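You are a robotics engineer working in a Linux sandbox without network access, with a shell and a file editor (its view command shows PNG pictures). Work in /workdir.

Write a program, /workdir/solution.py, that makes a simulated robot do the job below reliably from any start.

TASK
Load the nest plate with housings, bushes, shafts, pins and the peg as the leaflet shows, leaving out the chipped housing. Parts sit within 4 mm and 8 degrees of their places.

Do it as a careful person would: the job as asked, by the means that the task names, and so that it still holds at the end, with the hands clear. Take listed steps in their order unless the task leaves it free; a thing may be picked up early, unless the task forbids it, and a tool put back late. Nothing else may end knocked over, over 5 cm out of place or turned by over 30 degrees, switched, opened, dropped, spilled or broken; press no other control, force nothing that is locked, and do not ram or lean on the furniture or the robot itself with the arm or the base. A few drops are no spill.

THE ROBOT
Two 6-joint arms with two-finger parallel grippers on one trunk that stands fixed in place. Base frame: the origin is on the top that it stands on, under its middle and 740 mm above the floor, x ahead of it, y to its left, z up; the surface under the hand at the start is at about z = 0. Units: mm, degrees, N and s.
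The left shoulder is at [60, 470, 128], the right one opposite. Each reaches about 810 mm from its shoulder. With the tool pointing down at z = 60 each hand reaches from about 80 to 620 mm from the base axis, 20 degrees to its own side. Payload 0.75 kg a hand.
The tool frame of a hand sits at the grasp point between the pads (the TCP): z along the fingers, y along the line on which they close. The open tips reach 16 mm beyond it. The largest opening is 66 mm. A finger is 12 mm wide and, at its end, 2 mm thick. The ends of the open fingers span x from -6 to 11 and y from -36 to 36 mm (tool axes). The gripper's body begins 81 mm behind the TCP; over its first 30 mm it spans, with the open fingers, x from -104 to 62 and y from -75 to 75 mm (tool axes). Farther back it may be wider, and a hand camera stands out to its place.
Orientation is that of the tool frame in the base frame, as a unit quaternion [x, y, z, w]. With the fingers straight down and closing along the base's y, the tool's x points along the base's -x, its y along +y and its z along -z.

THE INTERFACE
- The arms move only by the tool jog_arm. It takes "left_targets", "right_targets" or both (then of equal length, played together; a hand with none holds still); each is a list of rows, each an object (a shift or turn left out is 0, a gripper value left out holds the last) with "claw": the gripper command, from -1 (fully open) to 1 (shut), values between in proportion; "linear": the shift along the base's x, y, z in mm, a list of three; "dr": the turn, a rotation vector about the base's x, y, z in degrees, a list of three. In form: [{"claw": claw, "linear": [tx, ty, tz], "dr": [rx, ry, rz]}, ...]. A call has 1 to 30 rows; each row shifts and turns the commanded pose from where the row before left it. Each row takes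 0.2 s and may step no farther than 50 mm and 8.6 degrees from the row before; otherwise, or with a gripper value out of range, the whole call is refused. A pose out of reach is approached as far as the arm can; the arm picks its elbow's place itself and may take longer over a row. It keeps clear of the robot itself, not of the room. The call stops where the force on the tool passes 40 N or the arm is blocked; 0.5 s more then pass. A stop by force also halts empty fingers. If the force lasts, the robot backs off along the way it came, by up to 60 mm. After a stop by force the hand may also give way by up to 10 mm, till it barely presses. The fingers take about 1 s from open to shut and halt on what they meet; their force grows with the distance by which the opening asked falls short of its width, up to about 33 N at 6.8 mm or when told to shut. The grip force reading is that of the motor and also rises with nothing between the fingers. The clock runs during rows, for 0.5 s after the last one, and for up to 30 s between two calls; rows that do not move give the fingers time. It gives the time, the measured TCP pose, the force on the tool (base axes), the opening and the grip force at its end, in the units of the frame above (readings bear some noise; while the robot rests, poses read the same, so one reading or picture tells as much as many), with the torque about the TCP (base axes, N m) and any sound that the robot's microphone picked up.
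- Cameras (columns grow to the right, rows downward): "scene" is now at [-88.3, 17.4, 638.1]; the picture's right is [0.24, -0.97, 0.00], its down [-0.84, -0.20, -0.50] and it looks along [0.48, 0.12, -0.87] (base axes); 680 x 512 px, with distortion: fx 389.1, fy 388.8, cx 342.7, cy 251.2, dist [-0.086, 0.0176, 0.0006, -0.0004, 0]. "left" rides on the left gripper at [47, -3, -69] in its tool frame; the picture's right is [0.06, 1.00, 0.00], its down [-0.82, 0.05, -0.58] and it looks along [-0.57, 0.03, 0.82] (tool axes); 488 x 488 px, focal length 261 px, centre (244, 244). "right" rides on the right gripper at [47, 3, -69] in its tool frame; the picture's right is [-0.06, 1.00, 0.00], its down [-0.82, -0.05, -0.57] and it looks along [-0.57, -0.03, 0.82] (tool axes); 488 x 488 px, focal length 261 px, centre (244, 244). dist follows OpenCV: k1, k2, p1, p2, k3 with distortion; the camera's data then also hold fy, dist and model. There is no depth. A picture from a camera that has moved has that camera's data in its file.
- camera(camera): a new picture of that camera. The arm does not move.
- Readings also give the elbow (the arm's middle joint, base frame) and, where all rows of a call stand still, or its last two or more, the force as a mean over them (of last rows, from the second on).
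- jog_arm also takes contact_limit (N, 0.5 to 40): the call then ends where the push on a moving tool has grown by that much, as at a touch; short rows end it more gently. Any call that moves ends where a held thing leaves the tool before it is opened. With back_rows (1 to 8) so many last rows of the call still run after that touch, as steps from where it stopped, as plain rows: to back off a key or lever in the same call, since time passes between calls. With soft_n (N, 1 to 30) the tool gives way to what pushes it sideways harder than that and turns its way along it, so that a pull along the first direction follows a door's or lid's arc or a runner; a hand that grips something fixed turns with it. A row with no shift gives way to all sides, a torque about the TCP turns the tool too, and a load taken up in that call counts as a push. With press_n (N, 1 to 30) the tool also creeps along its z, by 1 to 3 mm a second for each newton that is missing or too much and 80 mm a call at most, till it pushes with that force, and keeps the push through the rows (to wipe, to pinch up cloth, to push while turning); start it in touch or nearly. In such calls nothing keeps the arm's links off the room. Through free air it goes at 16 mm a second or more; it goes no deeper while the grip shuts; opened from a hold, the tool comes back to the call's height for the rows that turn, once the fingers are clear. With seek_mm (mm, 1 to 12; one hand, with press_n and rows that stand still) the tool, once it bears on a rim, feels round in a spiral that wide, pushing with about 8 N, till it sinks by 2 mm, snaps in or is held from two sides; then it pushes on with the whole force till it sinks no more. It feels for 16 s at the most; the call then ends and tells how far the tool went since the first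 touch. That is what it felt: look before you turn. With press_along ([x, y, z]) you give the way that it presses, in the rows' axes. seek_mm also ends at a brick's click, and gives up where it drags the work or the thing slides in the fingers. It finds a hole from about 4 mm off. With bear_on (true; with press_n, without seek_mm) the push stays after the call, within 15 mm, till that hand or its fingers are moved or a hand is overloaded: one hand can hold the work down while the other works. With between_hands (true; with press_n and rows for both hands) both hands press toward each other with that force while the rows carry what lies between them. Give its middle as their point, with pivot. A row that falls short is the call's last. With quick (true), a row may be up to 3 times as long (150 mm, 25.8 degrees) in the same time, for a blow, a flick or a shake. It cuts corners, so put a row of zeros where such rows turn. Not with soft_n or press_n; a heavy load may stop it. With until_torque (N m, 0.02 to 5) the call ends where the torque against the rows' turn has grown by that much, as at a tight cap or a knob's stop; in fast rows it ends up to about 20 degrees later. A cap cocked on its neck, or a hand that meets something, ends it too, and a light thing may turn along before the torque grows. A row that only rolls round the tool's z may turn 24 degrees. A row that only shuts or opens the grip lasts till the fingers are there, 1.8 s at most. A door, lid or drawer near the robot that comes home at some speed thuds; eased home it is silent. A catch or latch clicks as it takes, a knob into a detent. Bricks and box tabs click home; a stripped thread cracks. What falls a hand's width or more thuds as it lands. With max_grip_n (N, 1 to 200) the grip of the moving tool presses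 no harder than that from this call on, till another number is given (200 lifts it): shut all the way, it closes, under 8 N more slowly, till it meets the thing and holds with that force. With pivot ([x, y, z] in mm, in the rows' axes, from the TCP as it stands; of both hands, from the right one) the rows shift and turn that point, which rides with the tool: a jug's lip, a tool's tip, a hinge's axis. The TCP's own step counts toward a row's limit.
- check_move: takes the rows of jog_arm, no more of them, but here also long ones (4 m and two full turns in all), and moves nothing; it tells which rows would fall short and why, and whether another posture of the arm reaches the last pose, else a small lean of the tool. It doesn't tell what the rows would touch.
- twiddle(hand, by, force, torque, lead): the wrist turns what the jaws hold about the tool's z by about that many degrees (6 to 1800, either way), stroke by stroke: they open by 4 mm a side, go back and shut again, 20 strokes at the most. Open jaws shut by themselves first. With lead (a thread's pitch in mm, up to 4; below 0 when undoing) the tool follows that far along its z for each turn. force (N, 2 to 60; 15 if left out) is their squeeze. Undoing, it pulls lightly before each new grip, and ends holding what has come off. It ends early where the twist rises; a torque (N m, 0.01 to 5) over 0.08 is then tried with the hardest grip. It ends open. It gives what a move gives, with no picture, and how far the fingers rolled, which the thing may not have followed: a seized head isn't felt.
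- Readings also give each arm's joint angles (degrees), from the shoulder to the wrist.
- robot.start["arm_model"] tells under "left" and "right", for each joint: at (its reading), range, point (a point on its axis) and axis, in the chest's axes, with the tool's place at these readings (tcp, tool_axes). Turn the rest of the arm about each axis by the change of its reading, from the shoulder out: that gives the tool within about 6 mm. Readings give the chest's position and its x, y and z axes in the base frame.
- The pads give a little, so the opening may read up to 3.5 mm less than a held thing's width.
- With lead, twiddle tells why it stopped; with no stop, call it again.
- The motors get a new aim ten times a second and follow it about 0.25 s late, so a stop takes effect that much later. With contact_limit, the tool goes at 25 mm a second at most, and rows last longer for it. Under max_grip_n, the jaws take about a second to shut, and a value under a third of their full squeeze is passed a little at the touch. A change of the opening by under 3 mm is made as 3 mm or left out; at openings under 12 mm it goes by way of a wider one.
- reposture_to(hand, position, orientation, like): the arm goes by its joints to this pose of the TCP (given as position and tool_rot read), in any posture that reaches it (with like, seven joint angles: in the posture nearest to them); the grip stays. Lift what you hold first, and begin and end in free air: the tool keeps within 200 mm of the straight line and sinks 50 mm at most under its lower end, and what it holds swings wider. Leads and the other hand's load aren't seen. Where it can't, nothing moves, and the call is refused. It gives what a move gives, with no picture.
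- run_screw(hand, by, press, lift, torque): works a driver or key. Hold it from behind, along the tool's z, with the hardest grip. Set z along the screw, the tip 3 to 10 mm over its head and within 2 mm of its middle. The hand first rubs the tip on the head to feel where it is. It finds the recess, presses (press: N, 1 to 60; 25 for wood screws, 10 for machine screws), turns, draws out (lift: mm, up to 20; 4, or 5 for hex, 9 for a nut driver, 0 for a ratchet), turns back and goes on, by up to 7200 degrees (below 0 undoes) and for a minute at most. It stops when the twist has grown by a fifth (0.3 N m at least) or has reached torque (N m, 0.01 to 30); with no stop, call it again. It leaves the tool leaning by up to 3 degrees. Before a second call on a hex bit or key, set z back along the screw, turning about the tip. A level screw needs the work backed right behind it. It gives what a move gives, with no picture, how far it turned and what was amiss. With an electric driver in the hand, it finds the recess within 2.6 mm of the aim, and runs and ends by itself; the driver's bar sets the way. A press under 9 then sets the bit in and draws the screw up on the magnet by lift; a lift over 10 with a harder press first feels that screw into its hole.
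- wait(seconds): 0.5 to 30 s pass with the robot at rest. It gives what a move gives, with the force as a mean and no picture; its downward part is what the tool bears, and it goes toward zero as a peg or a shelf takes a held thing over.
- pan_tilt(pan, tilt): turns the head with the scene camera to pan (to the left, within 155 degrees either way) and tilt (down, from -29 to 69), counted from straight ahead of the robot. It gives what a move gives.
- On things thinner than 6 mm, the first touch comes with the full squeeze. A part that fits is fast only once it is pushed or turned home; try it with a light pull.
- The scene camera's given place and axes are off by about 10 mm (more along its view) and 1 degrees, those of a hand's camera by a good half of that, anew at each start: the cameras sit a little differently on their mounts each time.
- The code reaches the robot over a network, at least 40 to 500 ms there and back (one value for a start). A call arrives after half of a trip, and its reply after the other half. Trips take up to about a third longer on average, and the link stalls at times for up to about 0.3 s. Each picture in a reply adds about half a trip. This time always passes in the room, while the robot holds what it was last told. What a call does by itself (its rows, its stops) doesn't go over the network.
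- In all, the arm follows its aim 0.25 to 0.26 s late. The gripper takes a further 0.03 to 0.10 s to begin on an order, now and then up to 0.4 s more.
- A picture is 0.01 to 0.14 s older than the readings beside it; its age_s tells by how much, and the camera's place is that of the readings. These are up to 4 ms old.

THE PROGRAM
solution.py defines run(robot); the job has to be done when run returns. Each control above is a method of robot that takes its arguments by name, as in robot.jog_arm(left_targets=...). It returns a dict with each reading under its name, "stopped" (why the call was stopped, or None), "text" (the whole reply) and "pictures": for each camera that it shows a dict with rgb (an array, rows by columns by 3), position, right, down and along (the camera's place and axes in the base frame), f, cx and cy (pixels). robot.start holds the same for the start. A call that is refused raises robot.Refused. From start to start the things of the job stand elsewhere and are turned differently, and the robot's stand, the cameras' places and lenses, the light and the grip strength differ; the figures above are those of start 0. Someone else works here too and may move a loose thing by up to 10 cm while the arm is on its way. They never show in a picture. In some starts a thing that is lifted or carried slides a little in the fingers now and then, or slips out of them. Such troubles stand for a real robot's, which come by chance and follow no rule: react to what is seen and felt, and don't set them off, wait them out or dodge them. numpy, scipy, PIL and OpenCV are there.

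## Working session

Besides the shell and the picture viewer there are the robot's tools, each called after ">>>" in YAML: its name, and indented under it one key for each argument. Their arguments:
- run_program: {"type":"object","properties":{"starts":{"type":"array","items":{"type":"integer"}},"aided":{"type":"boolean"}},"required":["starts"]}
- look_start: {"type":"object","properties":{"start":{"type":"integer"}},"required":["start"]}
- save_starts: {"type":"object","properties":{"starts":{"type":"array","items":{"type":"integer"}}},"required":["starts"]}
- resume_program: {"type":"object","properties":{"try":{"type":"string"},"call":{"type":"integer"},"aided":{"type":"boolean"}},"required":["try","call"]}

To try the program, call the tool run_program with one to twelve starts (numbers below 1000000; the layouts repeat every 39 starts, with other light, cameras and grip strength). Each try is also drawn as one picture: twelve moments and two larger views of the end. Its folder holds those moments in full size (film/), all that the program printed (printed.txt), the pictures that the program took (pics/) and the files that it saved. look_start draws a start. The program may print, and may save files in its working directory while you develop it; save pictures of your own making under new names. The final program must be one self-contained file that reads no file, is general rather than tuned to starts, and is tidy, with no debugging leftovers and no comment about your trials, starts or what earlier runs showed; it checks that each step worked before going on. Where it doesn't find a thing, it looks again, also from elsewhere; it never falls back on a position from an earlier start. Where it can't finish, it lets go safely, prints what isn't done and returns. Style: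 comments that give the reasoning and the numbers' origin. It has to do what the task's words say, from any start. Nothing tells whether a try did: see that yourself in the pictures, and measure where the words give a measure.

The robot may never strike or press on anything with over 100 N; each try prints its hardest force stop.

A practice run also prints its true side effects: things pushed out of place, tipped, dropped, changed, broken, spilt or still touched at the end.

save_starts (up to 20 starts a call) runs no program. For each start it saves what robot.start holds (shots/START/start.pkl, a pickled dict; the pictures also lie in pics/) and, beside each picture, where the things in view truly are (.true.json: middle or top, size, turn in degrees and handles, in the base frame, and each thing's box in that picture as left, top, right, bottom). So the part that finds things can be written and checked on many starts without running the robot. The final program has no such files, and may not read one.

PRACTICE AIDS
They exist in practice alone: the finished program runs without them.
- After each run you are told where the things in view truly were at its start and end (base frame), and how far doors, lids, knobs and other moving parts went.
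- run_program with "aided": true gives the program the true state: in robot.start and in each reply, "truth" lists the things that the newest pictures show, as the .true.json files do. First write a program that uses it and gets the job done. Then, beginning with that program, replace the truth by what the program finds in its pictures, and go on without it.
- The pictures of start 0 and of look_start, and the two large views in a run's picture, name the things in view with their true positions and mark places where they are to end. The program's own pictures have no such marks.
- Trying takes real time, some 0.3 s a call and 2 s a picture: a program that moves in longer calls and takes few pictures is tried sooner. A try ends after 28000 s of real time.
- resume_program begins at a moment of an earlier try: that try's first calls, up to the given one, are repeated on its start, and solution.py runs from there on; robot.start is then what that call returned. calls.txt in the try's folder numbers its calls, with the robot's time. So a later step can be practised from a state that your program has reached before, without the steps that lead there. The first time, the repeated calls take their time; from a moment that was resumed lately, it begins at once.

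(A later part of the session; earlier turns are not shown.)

```bash
cd /workdir && cat src/30_view.py && cat src/10_geometry.py
```

```text
# ---------------------------------------------------------------- pictures

# Hue, its tolerance (degrees) and least saturation of the coloured things, after white balance.
TINTS = {"green": (155, 28, 0.30), "blue": (234, 26, 0.28), "brass": (44, 13, 0.42), "orange": (18, 13, 0.48)}
# What changes across an edge, going outward: it gets lighter, the tint ends, or anything at all.
LIGHTER, TINT_ENDS, ANY = range(3)


def ramp(value, low, high):
    return np.clip((value - low) / (high - low), 0, 1)


def sample(image, pixels):
    """Image values at an array of pixel positions."""
    flat, planes = pixels.reshape(-1, 2).T[::-1], np.atleast_3d(image).transpose(2, 0, 1)
    values = [map_coordinates(plane, flat, order=1, mode="nearest") for plane in planes]
    return np.stack(values, -1).reshape(pixels.shape[:-1] + image.shape[2:])


class View:
    """A picture with the true pose of its camera and a mask of what is hidden in it."""

    def __init__(self, picture, frame):
        self.frame = frame
        self.focal = np.array([picture["f"], picture.get("fy", picture["f"])])
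        self.centre = np.array([picture["cx"], picture["cy"]])
        self.distortion = np.array(picture.get("dist", np.zeros(5)), float)
        rgb = picture["rgb"].astype(np.float32)
        # The bench is grey, and lighter than plate and fingers: it sets colour and brightness.
        pixels = grid(np.arange(0, rgb.shape[1], 6), np.arange(0, rgb.shape[0], 6), [0])[:, :2].astype(int)
        near = (abs(self.on_level(pixels, 0)[:, :2] - [280, 0]) < [300, 560]).all(1)
        coarse = rgb[pixels[:, 1], pixels[:, 0]][near if near.mean() > 0.2 else slice(None)]
        level = coarse.mean(1)
        grey = (level > np.percentile(level, 45)) & (np.ptp(coarse, axis=1) < 0.3 * level)
        gain = np.float32(128 / np.median(coarse[grey] if grey.any() else coarse + 1, axis=0))
        self.rgb, self.glare = rgb * gain, min(0.72, 0.95 * gain.min())
        self.hsv = cv2.cvtColor(cv2.GaussianBlur(self.rgb, (0, 0), 0.7) / 255, cv2.COLOR_RGB2HSV)
        self.hidden, self.tints = np.zeros(rgb.shape[:2], np.uint8), {}

    @property
    def eye(self):
        return self.frame[:3, 3]

    def project(self, points):
        local = (np.asarray(points, float) - self.eye) @ self.frame[:3, :3]
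        flat = local[..., :2] / np.maximum(local[..., 2:], 1.0)
        if self.distortion.any():
            k1, k2, p1, p2, k3 = self.distortion
            x, y = flat[..., 0], flat[..., 1]
            r = np.minimum(x * x + y * y, 4.0)
            gain = 1 + r * (k1 + r * (k2 + r * k3))
            flat = np.stack([x * gain + 2 * p1 * x * y + p2 * (r + 2 * x * x),
                             y * gain + p1 * (r + 2 * y * y) + 2 * p2 * x * y], -1)
        return flat * self.focal + self.centre

    def on_level(self, pixels, height):
        """Where the pixels' rays meet a level plane; far off for rays that don't."""
        flat = cv2.undistortPoints(((np.reshape(pixels, (-1, 1, 2)) - self.centre) / self.focal),
                                   np.eye(3), self.distortion)[:, 0]
        rays = np.c_[flat, np.ones(len(flat))] @ self.frame[:3, :3].T
        return self.eye + rays * ((height - self.eye[2]) / np.minimum(rays[:, 2:], -1e-3))

    def shows(self, pixels):
        size = np.array(self.hidden.shape[::-1])
        index = np.clip(pixels, 0, size - 1).round().astype(int)
        inside = ((pixels > 3) & (pixels < size - 4)).all(-1)
        return inside & (self.hidden[index[..., 1], index[..., 0]] == 0)

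    def hide(self, bodies, margin=2):
        """Mask convex bodies, each given by points in the base frame."""
        for points in bodies:
            points = points[(points - self.eye) @ self.frame[:3, 2] > 4]
            if len(points) > 2:
                hull = cv2.convexHull(self.project(points).round().astype(np.int32))
                cv2.fillConvexPoly(self.hidden, hull, 1)
                cv2.polylines(self.hidden, [hull], True, 1, 2 * margin + 1)

    def without(self, bodies, margin=2):
        """A copy of this view in which those bodies are masked as well."""
        view = copy.copy(self)
        view.hidden = self.hidden.copy()
        view.hide(bodies, margin)
        return view

    def tint(self, name):
        """How surely each pixel has that colour, from 0 to 1."""
        if name not in self.tints:
            hue, saturation, value = self.hsv.transpose(2, 0, 1)
            if name == "dark":
                share = ramp(value, 0.27, 0.21) * (1 - self.tint("blue")) * (1 - self.tint("green"))
            elif name == "steel":
                share = ramp(value, 0.29, 0.37) * ramp(saturation, 0.45, 0.3)
            else:
                middle, tolerance, least = TINTS[name]
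                share = (ramp(abs(wrapped(hue - middle)), tolerance + 3, tolerance - 3)
                         * ramp(saturation, least - 0.08, least + 0.08) * ramp(value, 0.05, 0.09))
            if name == "brass":
                # Polished brass may glare white. Unlike paper and floor, such a patch has brass along its border.
                patches, count = label(value > self.glare)
                borders = (maximum_filter(patches, 7) * (patches == 0)).ravel()
                brassy = np.bincount(borders, share.ravel(), count + 1) > 0.15 * np.bincount(borders, None, count + 1)
                share = np.maximum(share, brassy[patches] & (patches > 0))
            self.tints[name] = share.astype(np.float32)
        return self.tints[name]

    def edges_near(self, pixels, normals, kinds, reach, tint):
        """Offset along its normal and strength of the best edge within reach of each pixel."""
        steps = np.arange(-reach - 2.5, reach + 2.6, 0.5)
        line = pixels[:, None] + normals[:, None] * steps[:, None]
        slope = 2 * gaussian_filter1d(sample(self.rgb, line), 1.3, axis=1, order=1, mode="nearest")
        response = np.sqrt((slope ** 2).mean(2))
        response[kinds == LIGHTER] = slope[kinds == LIGHTER].mean(2)
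        peak = (response >= np.roll(response, 1, 1)) & (response > np.roll(response, -1, 1))
        worth = response * peak * (abs(steps) <= reach)
        if tint:
            share = sample(self.tint(tint), line)
            ends = np.clip(np.roll(share, 4, 1) - np.roll(share, -5, 1), 0, 1)
            worth = np.where((kinds == TINT_ENDS)[:, None], worth * ends, worth)
        # The root keeps a strong edge at the end of the reach from outbidding a fair one close by.
        best = (np.sqrt(np.maximum(worth, 0)) * np.exp(-0.5 * (steps / reach) ** 2)).argmax(1).clip(1, len(steps) - 2)
        rows = np.arange(len(best))
        a, b, c = (response[rows, best + k] for k in (-1, 0, 1))
        return steps[best] + 0.25 * np.clip((a - c) / np.minimum(a - 2 * b + c, -1e-6), -2, 2), worth[rows, best]


def best_match(view, pattern, guess, ranges):
    """The pose on the bench, within ranges (x, y, yaw) of a guess, where a light and dark pattern fits best.

    Returns it with its correlation. A coarse search is followed by one four times as fine.
    """
    points, light = pattern
    brightness, best = cv2.GaussianBlur(np.minimum(view.rgb.mean(2), 220), (0, 0), 1.5), (guess, -1.0)
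    for ranges, steps in ((ranges, (16, 16, 8)), ((16, 16, 8), (4, 4, 2))):
        xs, ys, yaws = (np.arange(-reach, reach + 1, step) for reach, step in zip(ranges, steps))
        middles = grid(xs, ys, [0]) + best[0][:3, 3] * [1, 1, 0]
        for yaw in yaws + yaw_of(best[0]):
            pixels = view.project(middles[:, None] + points @ about_z(yaw).T)
            seen = view.shows(pixels)
            columns, rows = (pixels * seen[..., None]).round().astype(int).transpose(2, 0, 1)
            count = seen.sum(1, keepdims=True) + 1e-9
            a, b = ((value - (value * seen).sum(1, keepdims=True) / count) * seen
                    for value in (brightness[rows, columns], light))
            scores = (a * b).sum(1) / np.sqrt((a * a).sum(1) * (b * b).sum(1) + 1e-9) * ramp(seen.mean(1), 0.2, 0.6)
            if scores.max() > best[1]:
                best = standing(*middles[scores.argmax()], yaw), scores.max()
    return best


def normals_of(view, frame, points, tangents):
    """Picture normals of a contour; they point outward if it runs anticlockwise seen from above."""
    along = view.project(placed(frame, points + 0.3 * tangents)) - view.project(placed(frame, points))
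    return along[:, ::-1] * [-1, 1] / (np.linalg.norm(along, axis=1, keepdims=True) + 1e-9)


Fit = collections.namedtuple("Fit", "frame support count")


def fit(views, shape, guess, spread, reaches=(7, 4, 2.5, 2), pivot=pose()):
    """Pull a shape's edges onto those of one or more pictures.

    spread tells how far the guess may be off along and about the axes of pivot, a pose in the
    shape's frame. support is the share of the count visible edge points that found an edge.
    """
    # Blur and glare make a part look a little stouter or slimmer. That is fitted too, lest it be taken for depth.
    prior, step = np.diag(1 / np.square(np.r_[spread, shape.swell])), np.zeros(7)

    def frame_at(change):
        return nudged(guess @ pivot, change[:6]) @ inverse(pivot)

    def matched(view, reach):
        """For each edge point: its distance from the picture's edge, that edge's strength, and seven slopes."""
        def pixels_at(change):
            return view.project(placed(frame_at(change), points * (1 + change[6] / 100 * (1 - UP))))

        points, normals, kinds = shape.edges(view, frame_at(step))
        pixels = pixels_at(step)
        offsets, strength = view.edges_near(pixels, normals, kinds, reach, shape.tint)
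        slopes = [((pixels_at(step + 0.01 * axis) - pixels) * normals).sum(1) / 0.01 for axis in np.eye(7)]
        seen = view.shows(pixels) & view.shows(pixels + 2 * normals) & view.shows(pixels - 2 * normals)
        return np.stack([-offsets, strength, *slopes], 1)[seen]

    for reach in reaches:
        table = np.vstack([matched(view, reach) for view in views])
        if len(table) < 8:
            return Fit(guess, 0.0, 0)
        miss, strength, slopes = table[:, 0], table[:, 1], table[:, 2:]
        # Neighbouring points err alike, so a long outline counts as 60 points of 0.5 pixels' scatter.
        trust = ramp(strength, 1.0, 5.0) * 4 * min(1.0, 60 * len(views) / len(table))
        for scale in np.array([0.7, 0.5, 0.35, 0.25, 0.25]) * reach:
            weighted = slopes.T * trust / (1 + (miss / scale) ** 2) ** 2
            change = -np.linalg.solve(weighted @ slopes + prior, weighted @ miss + prior @ step)
            step, miss = step + change, miss + slopes @ change
    return Fit(frame_at(step), float(np.mean((abs(miss) < 1.1) & (strength > 2))), len(table))


def best_fit(views, shape, guesses, *settings):
    return max((fit(views, shape, guess, *settings) for guess in guesses), key=lambda found: found.support)


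"""Load the nest plate as its leaflet shows, leaving out the chipped housing.

The joints' readings and the cameras' mounts are several degrees and millimetres off, so both arms are
first calibrated on the plate. The head then surveys the bench, and the parts are moved one at a time,
in the leaflet's order. Each is measured from close by before it is taken, measured again together
with its seat while it is held over that, lowered with a few newtons, and looked at once it is let go.
All measuring is done by fitting a part's known outline to the edges in a picture.

Whatever goes otherwise than planned raises a Setback. The job then puts down what it holds, looks
for what is missing, stands fallen parts up again, and carries on from what it sees.
"""
import collections
import contextlib
import copy
import itertools

import cv2
import numpy as np
from scipy.ndimage import binary_fill_holes, gaussian_filter, gaussian_filter1d, label, map_coordinates, maximum_filter
from scipy.optimize import least_squares, linear_sum_assignment
from scipy.spatial.transform import Rotation

# ---------------------------------------------------------------- poses
# A pose is a 4 x 4 matrix; lengths are in mm and angles in degrees.

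UP = np.array([0.0, 0.0, 1.0])


def pose(position=(0, 0, 0), rotation=np.eye(3)):
    matrix = np.eye(4)
    matrix[:3, :3], matrix[:3, 3] = rotation, position
    return matrix


def about_y(angle):
    c, s = np.cos(np.radians(angle)), np.sin(np.radians(angle))
    return np.array([[c, 0, s], [0, 1, 0], [-s, 0, c]])


def about_z(angle):
    c, s = np.cos(np.radians(angle)), np.sin(np.radians(angle))
    return np.array([[c, -s, 0], [s, c, 0], [0, 0, 1]])


def turned(vector):
    return cv2.Rodrigues(np.radians(np.array(vector, float)))[0]


def turn_of(rotation):
    return Rotation.from_matrix(rotation).as_rotvec(degrees=True)


def inverse(frame):
    return pose(-frame[:3, :3].T @ frame[:3, 3], frame[:3, :3].T)


def placed(frame, points):
    return np.asarray(points, float) @ frame[:3, :3].T + frame[:3, 3]


def nudged(frame, step):
    """The pose shifted by step[:3] and turned by step[3:], both in its own axes."""
    return frame @ pose(step[:3], turned(step[3:]))


def step_between(a, b):
    """The step that nudges pose a into pose b."""
    relative = inverse(a) @ b
    return np.r_[relative[:3, 3], turn_of(relative[:3, :3])]


def shifted(frame, shift):
    return pose(frame[:3, 3] + shift, frame[:3, :3])


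def standing(x, y, z=0.0, yaw=0.0):
    return pose((x, y, z), about_z(yaw))


def bearing(vector):
    return np.degrees(np.arctan2(vector[1], vector[0]))


def yaw_of(frame):
    return bearing(frame[:3, 0])


def lean_of(frame):
    return np.degrees(np.arccos(np.clip(frame[2, 2], -1, 1)))


def wrapped(angle, period=360.0):
    return (angle + period / 2) % period - period / 2


def apart(a, b):
    """Distance of two poses as seen from above."""
    return np.linalg.norm(a[:2, 3] - b[:2, 3])


def grid(xs, ys, zs):
    return np.stack(np.meshgrid(xs, ys, zs, indexing="ij"), -1).reshape(-1, 3).astype(float)


def hand_pose(position, heading, tilt=0.0):
    """Fingers down, the camera looking toward heading, the tips swung that way by tilt."""
    return pose(position, about_z(heading) @ about_y(180 - tilt))


def heading_of(hand):
    return bearing(hand[:3, 1]) - 90
```

```bash
cd /workdir && cat src/65_finding.py
```

```text
# ---------------------------------------------------------------- finding parts

SURE = 0.52  # real parts rate above this, stains and shadows below
FALLEN = 9.0  # a part that leans less is righted by the closing fingers


def share_of(view, tint, pixels):
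    seen = view.shows(pixels)
    return (sample(view.tint(tint), pixels) * seen).sum() / max(seen.sum(), 1)


def visible(view, bodies):
    """The share of the bodies' corners that the picture shows."""
    return view.shows(view.project(np.vstack(bodies))).mean()


def slopes_of(image, blur):
    return blur * np.stack([gaussian_filter(image, blur, order) for order in ((0, 1), (1, 0))], -1)


def alignment(view, slopes, shape, frame, shifts=np.zeros(3), count=60):
    """How much more a picture changes across a part's outline than along it: 0 for grain, up to 1.

    It is worked out for each of an array of small shifts of the part.
    """
    points, normals, _ = shape.edges(view, frame)
    thin = slice(None, None, 1 + len(points) // count)
    pixels, normals = view.project(shifts[..., None, :] + placed(frame, points[thin])), normals[thin]
    seen = view.shows(pixels)
    columns, rows = np.moveaxis((pixels * seen[..., None]).round().astype(int), -1, 0)
    slope = slopes[rows, columns]
    lead = abs((slope * normals).sum(-1)) - abs((slope * normals[:, ::-1] * [1, -1]).sum(-1))
    return (np.clip(lead / 2, -1, 1) * seen).sum(-1) / np.maximum(seen.sum(-1), 0.8 * len(normals))


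def seeds(view, kind, tint, rests, xs, ys):
    """Poses on a grid where the picture looks like a part in one of those rest poses, the likeliest first."""
    spots = grid(xs, ys, [0]).reshape(len(xs), len(ys), 3)
    scores = np.zeros((len(rests), len(xs), len(ys)))
    if tint:
        pixels = view.project(spots + placed(rests[0], kind.height / 2 * UP))
        # A bore shows the bench, and would push the peak off the middle.
        patches = binary_fill_holes((sample(view.tint(tint), pixels) > 0.5) & view.shows(pixels))
        scores[0], least = gaussian_filter(1.0 * patches, max(kind.width, kind.height / 2) / 3 / (xs[1] - xs[0])), 0.2
    else:
        # Bare steel is as grey as the bench; only its outline tells. That changes little within a tile.
        distance = np.linalg.norm(spots.mean((0, 1)) - view.eye)
        slopes, least = slopes_of(view.rgb.mean(2), np.clip(1.5 * view.focal[0] / distance, 1, 2.5)), 0.28
        for i, j in itertools.product(range(0, len(xs), 16), range(0, len(ys), 16)):
            tile = spots[i:i + 16, j:j + 16]
            if view.shows(view.project(tile)).any():
                middle = tile.mean((0, 1))
                scores[:, i:i + 16, j:j + 16] = [
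                    alignment(view, slopes, kind.shape, shifted(rest, middle), tile - middle) for rest in rests]
    score = scores.max(0)
    peaks = sorted(np.argwhere((score == maximum_filter(score, 9)) & (score > least)), key=lambda at: -score[tuple(at)])
    return [shifted(rests[scores[:, i, j].argmax()], spots[i, j]) for i, j in peaks]


def rating(view, kind, shape, found):
    """How surely a fit shows that kind of part, from 0 to 1."""
    if found.count < 12:
        return 0.0
    points, normals, _ = shape.edges(view, found.frame)
    outline = view.project(placed(found.frame, points))
    inner = np.vstack([(body - body.mean(0)) * 0.75 + body.mean(0) for body in shape.bodies_at(found.frame)])
    if kind.tint:
        coloured = share_of(view, kind.tint, view.project(inner)) - share_of(view, kind.tint, outline + 3 * normals) / 2
        return found.support * ramp(coloured, 0.15, 0.45) * ramp(visible(view, [inner]), 0.25, 0.6)
    # Steel is grey all over, and stands on the bench, not in front of the lighter floor.
    _, saturation, value = sample(view.hsv, view.project(inner)).T
    steel = np.mean((saturation < 0.3) & (value > 0.17))
    around = np.percentile(sample(view.hsv, outline + 4 * normals)[:, 2], 40)
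    return (alignment(view, slopes_of(view.rgb.mean(2), 1.0), shape, found.frame, count=500)
            * ramp(steel, 0.6, 0.9) * ramp(around, 0.7, 0.6))


def measure(view, kind, shape, guess, yaws=(0,)):
    """Fit a part that rests near a guess, turned by one of the yaws; returns its pose and rating."""
    scale = view.focal[0] / np.linalg.norm(guess[:3, 3] - view.eye)
    reaches = np.maximum(np.array([7, 4, 2.5, 1.5, 1]) * scale, [4, 3, 2.5, 2, 2])
    spread = [8, 8, 0.3, 0.05, 0.05, 15 if kind.period or lean_of(guess) > FALLEN else 0.01]
    found = best_fit([view], shape, [guess @ standing(0, 0, 0, yaw) for yaw in yaws], spread, reaches,
                     pose(kind.height / 2 * UP, guess[:3, :3].T))
    return found.frame, rating(view, kind, shape, found)


def centred(kind, middle, rotation):
    return pose(middle, rotation) @ pose(-kind.height / 2 * UP)


def upside_down(kind, frame):
    return frame @ pose(kind.height * UP, about_y(180))


def attitudes(kind):
    """Rotations of a part, close enough together for a fit to get from the nearest to the true one."""
    if kind in REVERSIBLE:
        leans = [(0, 1), (20, 8), (40, 12), (58, 20), (74, 24), (90, 24)]
    else:
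        leans = [(0, 1), (30, 8), (70, 12), (95, 12), (120, 12), (150, 8), (180, 1)]
    return [about_z(toward) @ about_y(lean) @ about_z(yaw) for lean, count in leans
            for toward in np.arange(count) * 360 / count
            for yaw in range(0, kind.period or 1, 30 if count == 1 else 90)]


def locate(views, kind, spot, floor):
    """A part in any pose within 170 mm of a spot, as pictures from several sides agree on it, with its rating.

    floor gives the height of what lies under a point. Each picture suggests rays; along these all
    attitudes are tried in all pictures, the best are fitted, and the winner's neighbourhood is tried again.
    """
    shape, (xs, ys) = kind.shape, (np.arange(-170, 170, 3.0) + middle for middle in spot[:2])
    slopes = [slopes_of(20 * view.tint(shape.tint) if shape.tint else view.rgb.mean(2), 2.0) for view in views]

    def sunk(frame):
        return floor(placed(frame, kind.height / 2 * UP)) - np.vstack(shape.bodies_at(frame))[:, 2].min()

    def filled(view, frame):
        """Clutter has outlines too, but not the part's colour within them."""
        core = np.vstack([circle(kind.width / 5, height, 6) for height in np.linspace(0.15, 0.85, 5) * kind.height])
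        return 1.0 if shape.tint else share_of(view, kind.tint or "steel", view.project(placed(frame, core)))

    def starts_among(middles):
        shifts = middles - middles.mean(0)
        for rotation in attitudes(kind):
            frame = centred(kind, middles.mean(0), rotation)
            scores = sum(alignment(view, slope, shape, frame, shifts, 30) for view, slope in zip(views, slopes))
            scores *= shifts[:, 2] > sunk(frame) - 7
            yield scores.max(), shifted(frame, shifts[scores.argmax()])

    def fitted(starts):
        for _, start in sorted(starts, key=lambda pair: -pair[0])[:16]:
            found = fit(views, shape, start, [5, 5, 5, 15, 15, 25 if kind.period else 0.01], (8, 6, 4, 2.5, 2),
                        pose(kind.height / 2 * UP))
            weights = np.array([visible(view, shape.bodies_at(found.frame)) for view in views])
            ratings = [rating(view, kind, shape, found) * ramp(filled(view, found.frame), 0.1, 0.5) for view in views]
            sureness = weights @ ratings / max(weights.sum(), 1.2) * ramp(found.support, 0.4, 0.65)
            yield found.frame, sureness * (sunk(found.frame) < 5)

    rests = [centred(kind, (floor(spot) + kind.width / 2 + 4) * UP, about_z(yaw) @ about_y(90))
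             for yaw in range(0, 180, 15)] + [pose(floor(spot) * UP)]
    starts, near, wide = [], np.arange(-6, 7, 3), np.arange(-12, 13, 3)
    for view, tint in itertools.product(views, {kind.tint, shape.tint}):
        likely = [seed for seed in seeds(view, kind, tint, rests, xs, ys) if tint or filled(view, seed) > 0.55]
        for seed in likely[:2 if tint else 4]:
            pixel = view.project(placed(seed, kind.height / 2 * UP))
            ray = np.array([view.on_level(pixel, height) for height in np.arange(8, 66, 4)])
            starts += starts_among((ray + grid(near, near, [0])).reshape(-1, 3))
    best = max(fitted(starts), key=lambda pair: pair[1], default=(pose(), 0.0))
    if best[1] > 0:
        again = fitted(starts_among(placed(best[0], kind.height / 2 * UP) + grid(wide, wide, wide)))
        best = max(best, *again, key=lambda pair: pair[1])
    # Views from above leave the height in doubt: what seems within 6 mm of the floor rests on it.
    gap = sunk(best[0])
    return shifted(best[0], gap * (abs(gap) < 6) * UP), best[1]


def flange_corners(view, guess):
    """For each corner of a green housing: is it there? None where it is hidden or too far off to tell.

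    The chip takes all beyond 25 mm from the middle, so the points lie 30 to 32 mm out, round the screw hole.
    """
    frame, sureness = measure(view, GREEN, GREEN.shape, guess)
    if sureness < SURE or np.linalg.norm(frame[:3, 3] - view.eye) > 320:
        return [None] * 4
    view = view.without([placed(frame, GREEN.shape.bodies[1])])
    patch = np.array([[26.5, 16.5, 4.7], [25.8, 18.5, 4.7], [24.5, 20.2, 4.7], [22.5, 21.3, 4.7], [24, 19, 4.7]])
    corners = []
    for signs in ([1, 1, 1], [1, -1, 1], [-1, -1, 1], [-1, 1, 1]):
        pixels = view.project(placed(frame, patch * signs))
        share = share_of(view, "green", pixels)
        corners.append(None if view.shows(pixels).sum() < 3 or 0.3 < share < 0.55 else share > 0.5)
    return corners


class Thing:
    """A part with its pose, how sure and from how far it was seen, and the seat that it fills, if any."""

    def __init__(self, kind, frame, rating, distance):
        self.kind, self.frame, self.rating, self.distance = kind, frame, rating, distance
        self.seat, self.setbacks = None, 0
        self.astray = False  # True if it does not simply stand on the bench or in the rack
        self.seen_round = False  # True if its pose was found in pictures from several sides
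        self.whole = None if kind is GREEN else True  # None: not yet inspected

    @property
    def middle(self):
        return placed(self.frame, self.kind.height / 2 * UP)

    @property
    def bodies(self):
        return self.kind.shape.bodies_at(self.frame)

    @property
    def obstacles(self):
        if self.kind in (RACK, STAND):
            return [Obstacle(self.frame, self.kind.shape.bodies[0][:, :2].max(0), 0, self.kind.height)]
        return [Obstacle(standing(*body.mean(0)[:2]), (0, 0),
                         np.linalg.norm((body - body.mean(0))[:, :2], axis=1).max(), body[:, 2].max())
                for body in self.bodies]


class Bench:
    """What is known of the bench: plate, leaflet, pegboard and loose things."""

    def __init__(self, plate, leaflet, wall):
        self.plate, self.leaflet, self.wall, self.things = plate, leaflet, wall, []
        self.mirages = []  # what seemed to be there from afar, and was not from close by

    @property
    def plate_obstacle(self):
        return Obstacle(self.plate @ pose(Plate.CORNERS.mean(0)), np.ptp(Plate.CORNERS[:, :2], axis=0) / 2, 0, 0)

    @property
    def fixtures(self):
        sheet = Obstacle(self.leaflet @ LEAFLET_LEAN @ standing(LEAFLET[0] / 2, 0), LEAFLET / 2, 10, 10)
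        return ROBOT + [self.wall, sheet, self.plate_obstacle]

    def obstacles(self, *excepted):
        return self.fixtures + [obstacle for thing in self.things if thing not in excepted
                                for obstacle in thing.obstacles]

    def loose(self, kind):
        return [thing for thing in self.things if thing.kind is kind and not thing.seat]

    def in_nest(self, nest):
        return [thing for thing in self.things if nest and thing.seat == nest]

    def floor(self, spot):
        return (Plate.TOP - Plate.DEPTH) * (clearance(spot[None] * [1, 1, 0], [self.plate_obstacle]) == 0)

    def resting(self, kind, frame):
        """A part's pose when it stands on what lies under it, and the shape that shows of it there."""
        frame = standing(*frame[:2, 3], 0, yaw_of(frame))
        if kind is SHAFT and any(clearance(frame[None, :3, 3], rack.obstacles) == 0 for rack in self.loose(RACK)):
            # The rack is 20 mm high, its holes 15 mm deep.
            return shifted(frame, 5 * UP), kind.shape.above(15)
        return frame, kind.shape

    def masked(self, view, kind):
        """The view without what could be mistaken for that kind of part."""
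        bodies = [placed(self.leaflet @ LEAFLET_LEAN, grid([-6, 303], [-216, 216], [0]))]
        if kind.tint in ("dark", None):
            bodies += ROBOT_BODIES
        if kind.tint == "dark":
            bodies.append(placed(self.plate, np.vstack([Plate.CORNERS, Plate.CORNERS - Plate.TOP * UP])))
        for thing in self.things:
            if thing.kind is RACK:
                confusing = kind is BUSH  # shafts stand in it, and must not be masked with it
            else:
                alike = thing.kind.tint == kind.tint or (kind.tint in ("dark", None) and thing.kind.tint)
                confusing = thing.seat or thing.astray or (alike and thing.kind is not kind)
            # A scrap of the rack may pass for a bush, which must not hide the rack in turn.
            if confusing and (kind, thing.kind) != (RACK, BUSH):
                bodies += thing.bodies
        return view.without(bodies, 1)

    def scan(self, view, middle, reach):
        """Bring the loose things within reach of a spot up to date with a picture."""
        xs, ys = (np.arange(-half, half, 3.0) + centre for centre, half in zip(middle, np.broadcast_to(reach, 2)))
        for kind in (RACK, GREEN, BLUE, BUSH, PEG, SHAFT, STAND, PIN):
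            clean, confirmed = self.masked(view, kind), []
            for thing in self.loose(kind):
                if (abs(thing.frame[:2, 3] - middle[:2]) < reach).all() and not thing.astray:
                    start, shape = self.resting(kind, thing.frame)
                    frame, sureness = measure(clean, kind, shape, start)
                    self.enter(clean, kind, frame, sureness, confirmed)
                    close = np.linalg.norm(frame[:3, 3] - view.eye) < max(thing.distance - 100, 300)
                    if sureness < 0.35 and close and visible(clean, thing.bodies) > 0.9:
                        thing.rating = 0.0
                        self.mirages.append(thing)
            holes = [pose(hole) for rack in self.loose(RACK) for hole in placed(rack.frame, RACK_HOLES)
                     if kind is SHAFT and (abs(hole[:2] - middle[:2]) < reach).all()]
            for seed in holes + seeds(clean, kind, kind.tint, [pose()], xs, ys)[:30]:
                start, shape = self.resting(kind, seed)
                fresh = all(apart(start, thing.frame) > kind.width / 2 + 8 for thing in confirmed)
                in_reach = min(apart(start, pose(shoulder)) for shoulder in SHOULDERS.values()) < 760
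                if fresh and in_reach and clearance(start[None, :3, 3] + UP, self.fixtures) > 8:
                    yaws = range(0, 180, 30) if kind.period else (0,)
                    self.enter(clean, kind, *measure(clean, kind, shape, start, yaws), confirmed)
            # Where more turn up than there are, those seen worst and from afar are the false ones.
            ranked = sorted((thing for thing in self.things if thing.kind is kind),
                            key=lambda thing: (not thing.seat, not thing.astray, thing.distance / 2500 - thing.rating))
            self.things = [thing for thing in self.things if thing.rating > 0 and thing not in ranked[kind.count:]]

    def find_astray(self, views, kind, spot):
        """The likeliest part of that kind near a spot that is not yet known, in whatever pose."""
        known = [body for thing in self.things for body in thing.bodies
                 if thing.kind is kind or (kind, thing.kind) == (BUSH, RACK)]
        known += [placed(self.leaflet @ LEAFLET_LEAN, grid([6, 303], [-216, 216], [0]))]
        known += [] if kind.shape.tint else ROBOT_BODIES
        frame, sureness = locate([view.without(known, 1) for view in views], kind, spot, self.floor)
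        thing = Thing(kind, frame, sureness, np.linalg.norm(frame[:3, 3] - views[0].eye))
        thing.astray, thing.seen_round = lean_of(frame) > 5 or frame[2, 3] > 3, True
        if not thing.astray:
            thing.frame = standing(*thing.middle[:2], 0, yaw_of(frame))
        return thing

    def enter(self, view, kind, frame, rating, confirmed):
        """Add a measured part, or update the known one at that place unless that was seen much better."""
        distance = np.linalg.norm(frame[:3, 3] - view.eye)
        refuted = any(other.kind is kind and apart(other.frame, frame) < 20 for other in self.mirages)
        if rating < SURE or (refuted and distance > 300):
            return
        # Two parts cannot be that close together, so they are one, and its best sighting stays.
        same = [thing for thing in self.loose(kind) if apart(thing.frame, frame) < max(25, 0.8 * kind.width)]
        thing = min(same or [Thing(kind, frame, rating, distance)], key=lambda one: (not one.astray, one.distance))
        self.things = [other for other in self.things if other not in same] + [thing]
        as_good = distance < thing.distance + 80 and rating > thing.rating - 0.3 * (thing not in confirmed)
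        if as_good and not thing.astray:
            thing.frame, thing.rating, thing.distance = frame, rating, distance
        confirmed.append(thing)
```

```bash
cd /workdir && cat src/40_shapes.py && sed -n 283,312p src/80_job.py
```

```text
# ---------------------------------------------------------------- shapes
# All sizes were measured in calibrated close-ups. A part's origin is the middle of its foot.


def circle(radius, height, count=40):
    angles = np.linspace(0, 2 * np.pi, count, endpoint=False)
    return np.c_[radius * np.cos(angles), radius * np.sin(angles), np.full(count, height)]


def barrel(radius, low, high, bevel_low=0.0, bevel_high=0.0):
    return np.vstack([circle(radius - bevel_low, low), circle(radius, low + bevel_low),
                      circle(radius, high - bevel_high), circle(radius - bevel_high, high)])


def slab(length, width, high, corner):
    ring = circle(corner, 0.0, 24) @ about_z(7.5).T
    ring[:, :2] += np.sign(ring[:, :2]) * [length / 2 - corner, width / 2 - corner]
    return np.vstack([ring, ring + high * UP])


def finger_bodies(opening):
    """The two fingers as convex bodies in the tool frame: wedges from the tips back to their rail."""
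    wedge = np.array([[-1, 0, 15.5], [9.6, 0, 15.5], [-1, 2, 15.5], [9.6, 2, 15.5], [25, 0, -25], [19, 22, -30],
                      [-14, 0, -40], [-14, 22, -40], [25, 0, -45], [25, 40, -45],
                      [-20, 0, -75], [-20, 45, -75], [25, 0, -75], [25, 45, -75]])
    return [(wedge + [0, opening / 2, 0]) * [1, sign, 1] for sign in (1, -1)]


def within_hull(hull, pixels, margin):
    sides = np.roll(hull, -1, 0) - hull
    outward = sides[:, ::-1] * [1, -1] / (np.linalg.norm(sides, axis=1, keepdims=True) + 1e-9)
    return (((pixels[:, None] - hull) * outward).sum(2) < margin).all(1)


class Shape:
    """A part as convex bodies, whose joint outline is its silhouette, and rims seen on its ends."""

    swell = 2.5  # per cent

    def __init__(self, tint, bodies, rims):
        self.tint, self.bodies, self.rims = tint, bodies, rims

    def bodies_at(self, frame):
        return [placed(frame, body) for body in self.bodies]

    def above(self, height):
        """What shows of the part when it stands in a hole up to that height."""
        return Shape(self.tint, [np.maximum(body, [-np.inf, -np.inf, height]) for body in self.bodies], self.rims)

    def edges(self, view, frame):
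        outlines = []
        for body in self.bodies:
            pixels = view.project(placed(frame, body))
            order = cv2.convexHull(pixels.astype(np.float32), returnPoints=False)[:, 0]
            outlines.append((body[order], pixels[order]))
        pieces = []
        for corners, hull in outlines:
            sides = np.roll(hull, -1, 0) - hull
            lengths = np.linalg.norm(sides, axis=1) + 1e-9
            ends = np.cumsum(lengths)
            marks = np.linspace(0, ends[-1], int(np.clip(ends[-1] / 3, 16, 110)), endpoint=False)
            side = np.searchsorted(ends, marks, "right")
            share = 1 - (ends[side] - marks) / lengths[side]
            points = corners[side] + (np.roll(corners, -1, 0) - corners)[side] * share[:, None]
            pixels = view.project(placed(frame, points))
            free = np.ones(len(points), bool)
            for _, other in outlines:
                if other is not hull:
                    free &= ~within_hull(other, pixels, 0.3)
            normals = sides[side, ::-1] * [1, -1] / lengths[side, None]
            pieces.append((points[free], normals[free], np.full(free.sum(), TINT_ENDS if self.tint else ANY)))
        eye = placed(inverse(frame), view.eye)
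        low, high = self.bodies[0][:, 2].min(), self.bodies[-1][:, 2].max()
        for radius, height in self.rims:
            if eye[2] > high + 8 if height > (low + high) / 2 else eye[2] < low - 8:
                points = circle(radius, height, int(np.clip(2 * radius * view.focal[0] / np.linalg.norm(eye), 10, 40)))
                pieces.append((points, normals_of(view, frame, points, np.cross(UP, points) / radius),
                               np.full(len(points), ANY)))
        return [np.concatenate(column) for column in zip(*pieces)]


class Fingertips:
    """The outline of the two open fingers' ends, in the tool frame."""

    tint, swell = None, 0.01

    def edges(self, view, frame):
        line = np.array([[-2.7, 0, 5], [-0.9, 0, 15.4], [9.6, 0, 15.4], [12.6, 8, 0]]) + [0, OPEN / 2, 0]
        sides = [(a, b) for path in (line[::-1], line * [1, -1, 1]) for a, b in zip(path, path[1:])]
        points = np.vstack([np.linspace(a, b, 12)[1:-1] for a, b in sides])
        tangents = np.repeat([(b - a) / np.linalg.norm(b - a) for a, b in sides], 10, axis=0)
        return points, normals_of(view, frame, points, tangents), np.full(len(points), LIGHTER)


class Socket:
    """The light rim of the READY socket; its origin is in the middle of the mouth."""

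    tint, swell = None, 2.5

    def edges(self, view, frame):
        points = np.vstack([circle(12.45, 0.0), circle(7.4, -0.4)])
        tangents = np.cross(UP, points) / np.repeat([-12.45, 7.4], 40)[:, None]
        return points, normals_of(view, frame, points, tangents), np.full(len(points), LIGHTER)


class Plate:
    """The nest plate. Its origin is on its top, amid the pockets; x points to row A, y to column 1."""

    tint, swell = None, 0.01
    TOP, DEPTH = 16.0, 1.8
    POCKET = np.array([50.9, 60.9])
    NESTS = {row + column: np.array([x, y, 0.0]) for row, x in (("A", 43.15), ("B", -43.15))
             for column, y in (("1", 85.4), ("2", 0.0), ("3", -85.4))}
    SOCKET = np.array([42.8, -159.2, 16.0])
    CORNERS = np.array([[89.7, 138.0, 0], [-89.7, 138.0, 0], [-89.7, -191.5, 0], [89.7, -191.5, 0]])

    def __init__(self, empty=tuple(NESTS)):
        self.empty = empty

    def edges(self, view, frame):
        eye = placed(inverse(frame), view.eye)
        points, tangents = [], []
        for name in self.empty:
            corners = self.NESTS[name] + np.c_[self.POCKET / 2 * [[1, 1], [1, -1], [-1, -1], [-1, 1]], np.zeros(4)]
            for a, b in zip(corners, np.roll(corners, -1, 0)):
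                # Where the eye sees a pocket's wall, the light floor begins at the wall's foot.
                sunk = self.DEPTH * (np.cross(b - a, UP) @ (eye - a) > 0)
                points += list(np.linspace(a, b, 10)[1:-1] - sunk * UP)
                tangents += [b - a] * 8
        for a, b in zip(self.CORNERS, np.roll(self.CORNERS, -1, 0)):
            # The near sides show a striped flank; only the far ones stand clean against the bench.
            if np.cross(b - a, UP) @ (eye - a) < 0:
                points += list(np.linspace(a, b, 24)[2:-2])
                tangents += [b - a] * 20
        points, tangents = np.reshape(points, (-1, 3)), np.reshape(tangents, (-1, 3))
        tangents = tangents / np.linalg.norm(tangents, axis=1, keepdims=True)
        return points, normals_of(view, frame, points, tangents), np.full(len(points), LIGHTER)

    @classmethod
    def pattern(cls):
        """Points of the top and whether they are light: the pockets' floors are, the rest is dark."""
        points = grid(np.arange(-84, 85, 12), np.arange(-182, 134, 13), [0])
        light = [(abs(points - middle)[:, :2] < cls.POCKET / 2).all(1) for middle in cls.NESTS.values()]
        return points + cls.TOP * UP, np.any(light, axis=0)


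# The leaflet is an A3 sheet that leans back until its top is 265 mm high; x runs up the sheet.
LEAFLET, LEAFLET_LEAN = np.array([297.0, 420.0]), pose(rotation=about_y(-63.2))


def leaflet_pattern():
    """Points and whether they are light: the gutters between the 3 x 3 figures are, these and the surround not."""
    points = grid(np.arange(-21, 320, 11), np.arange(-231, 232, 11), [0])
    up, across = points[:, 0], points[:, 1]
    beyond = np.maximum(abs(up - LEAFLET[0] / 2) - LEAFLET[0] / 2, abs(across) - LEAFLET[1] / 2)
    from_figure = np.maximum(abs(wrapped(across, 135)) / 55, abs(wrapped(up - 46, 87)) / 34)
    light = (beyond < -3) & (up < 270) & (from_figure > 1)
    sure = light | (beyond > 5) | ((up < 270) & (from_figure < 0.5))
    return placed(LEAFLET_LEAN, points[sure]), light[sure]


# grip: the height on the part where the pads take it. width: what lies between them there.
# period: the turn after which the part looks the same, or 0 if it is round. count: how many there are.
Kind = collections.namedtuple("Kind", "name tint shape height grip width period count")
FLANGE = slab(57.8, 47.8, 4.7, 8)
GREEN = Kind("green housing", "green",
             Shape("green", [FLANGE, barrel(20.3, 4.7, 20, 0, 1)], [(13.2, 18.6), (12.9, 0)]),
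             height=20, grip=16, width=40.6, period=180, count=4)
BLUE = Kind("blue housing", "blue",
            Shape("blue", [FLANGE, barrel(18.3, 4.7, 23, 0, 1.3)], [(13.5, 21), (13.5, 0)]),
            height=23, grip=17, width=36.6, period=180, count=3)
BUSH = Kind("bush", "brass",
            Shape("brass", [barrel(12.4, 0, 14.4, 0.7), barrel(17, 14.4, 22, 0, 0.55)], [(9, 21.3), (8.6, 0)]),
            height=22, grip=19, width=34, period=0, count=3)
SHAFT = Kind("shaft", "dark", Shape(None, [barrel(8, 0, 66, 1.2, 1.2)], []),
             height=66, grip=39, width=16, period=0, count=3)
PIN = Kind("pin", None, Shape(None, [barrel(12.5, 0, 57, 0.8, 1.5)], [(11.3, 56.8), (11.3, 0.2)]),
           height=57, grip=34, width=25, period=0, count=3)
PEG = Kind("peg", "orange", Shape("orange", [barrel(6.7, 0, 14.7, 0.9), barrel(10.9, 14.7, 34, 1.5, 1.5)], []),
           height=34, grip=25, width=21.8, period=0, count=1)
# Near the plate a bush's flank mirrors other colours; only its top still looks like itself.
BUSH_TOP = Shape(None, [barrel(17, 21.4, 22, 0, 0.55)], [])
REVERSIBLE = (SHAFT, PIN)  # both ends are alike
# The shafts' rack and the peg's stand only have to be kept clear of. The rack is as yellow as brass.
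RACK = Kind("rack", "brass", Shape("brass", [slab(170, 100, 20, 1)], []),
            height=20, grip=0, width=100, period=180, count=1)
STAND = Kind("stand", "dark", Shape(None, [slab(50, 40, 14, 1)], []),
             height=14, grip=0, width=40, period=180, count=1)
RACK_HOLES = grid([-56, 0, 56], [-25, 25], [0])


            miss = spot - placed(arm.tool, point)
            if trim and np.hypot(*miss[:2]) < tolerance:
                break
            arm.move(shifted(arm.swung(point, spot), min(miss[2], 0) * UP), 10)
        trace("  descend", trim, spot - placed(arm.tool, point))  #D

    def hover(self, plan):
        """Go to above a part. Fingers that are wide open hide least of it, but there may be no room for that."""
        goal = hovering(plan.pick)
        self.travel(plan.arm, goal, OPEN if self.roomy(goal) else opening_for(plan.width))

    def approach(self, arm, thing, seat):
        """Hover over a part, make sure of it and of its neighbours, and return the plan for it."""
        self.hover(plan_move(self.bench, arm, thing, seat))
        view = arm.look()
        self.bench.scan(view, thing.middle, 130)
        if thing in self.bench.things and thing.whole is None:
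            self.inspect(thing, view)
        if thing not in self.bench.things:
            if self.lacking(thing.kind):
                self.miss(thing)
            raise Setback(f"a {thing.kind.name} is not where it was")
        if thing.kind in (BUSH, PEG) and not thing.seen_round:
            # From above these look much alike either way up.
            upright, inverted = (measure(self.bench.masked(view, thing.kind), thing.kind, thing.kind.shape, frame)[1]
                                 for frame in (thing.frame, upside_down(thing.kind, thing.frame)))
            if inverted > upright - 0.05:
                self.miss(thing)
                raise Setback(f"a {thing.kind.name} may be standing on its head")
        plan = plan_move(self.bench, arm, thing, seat)
```

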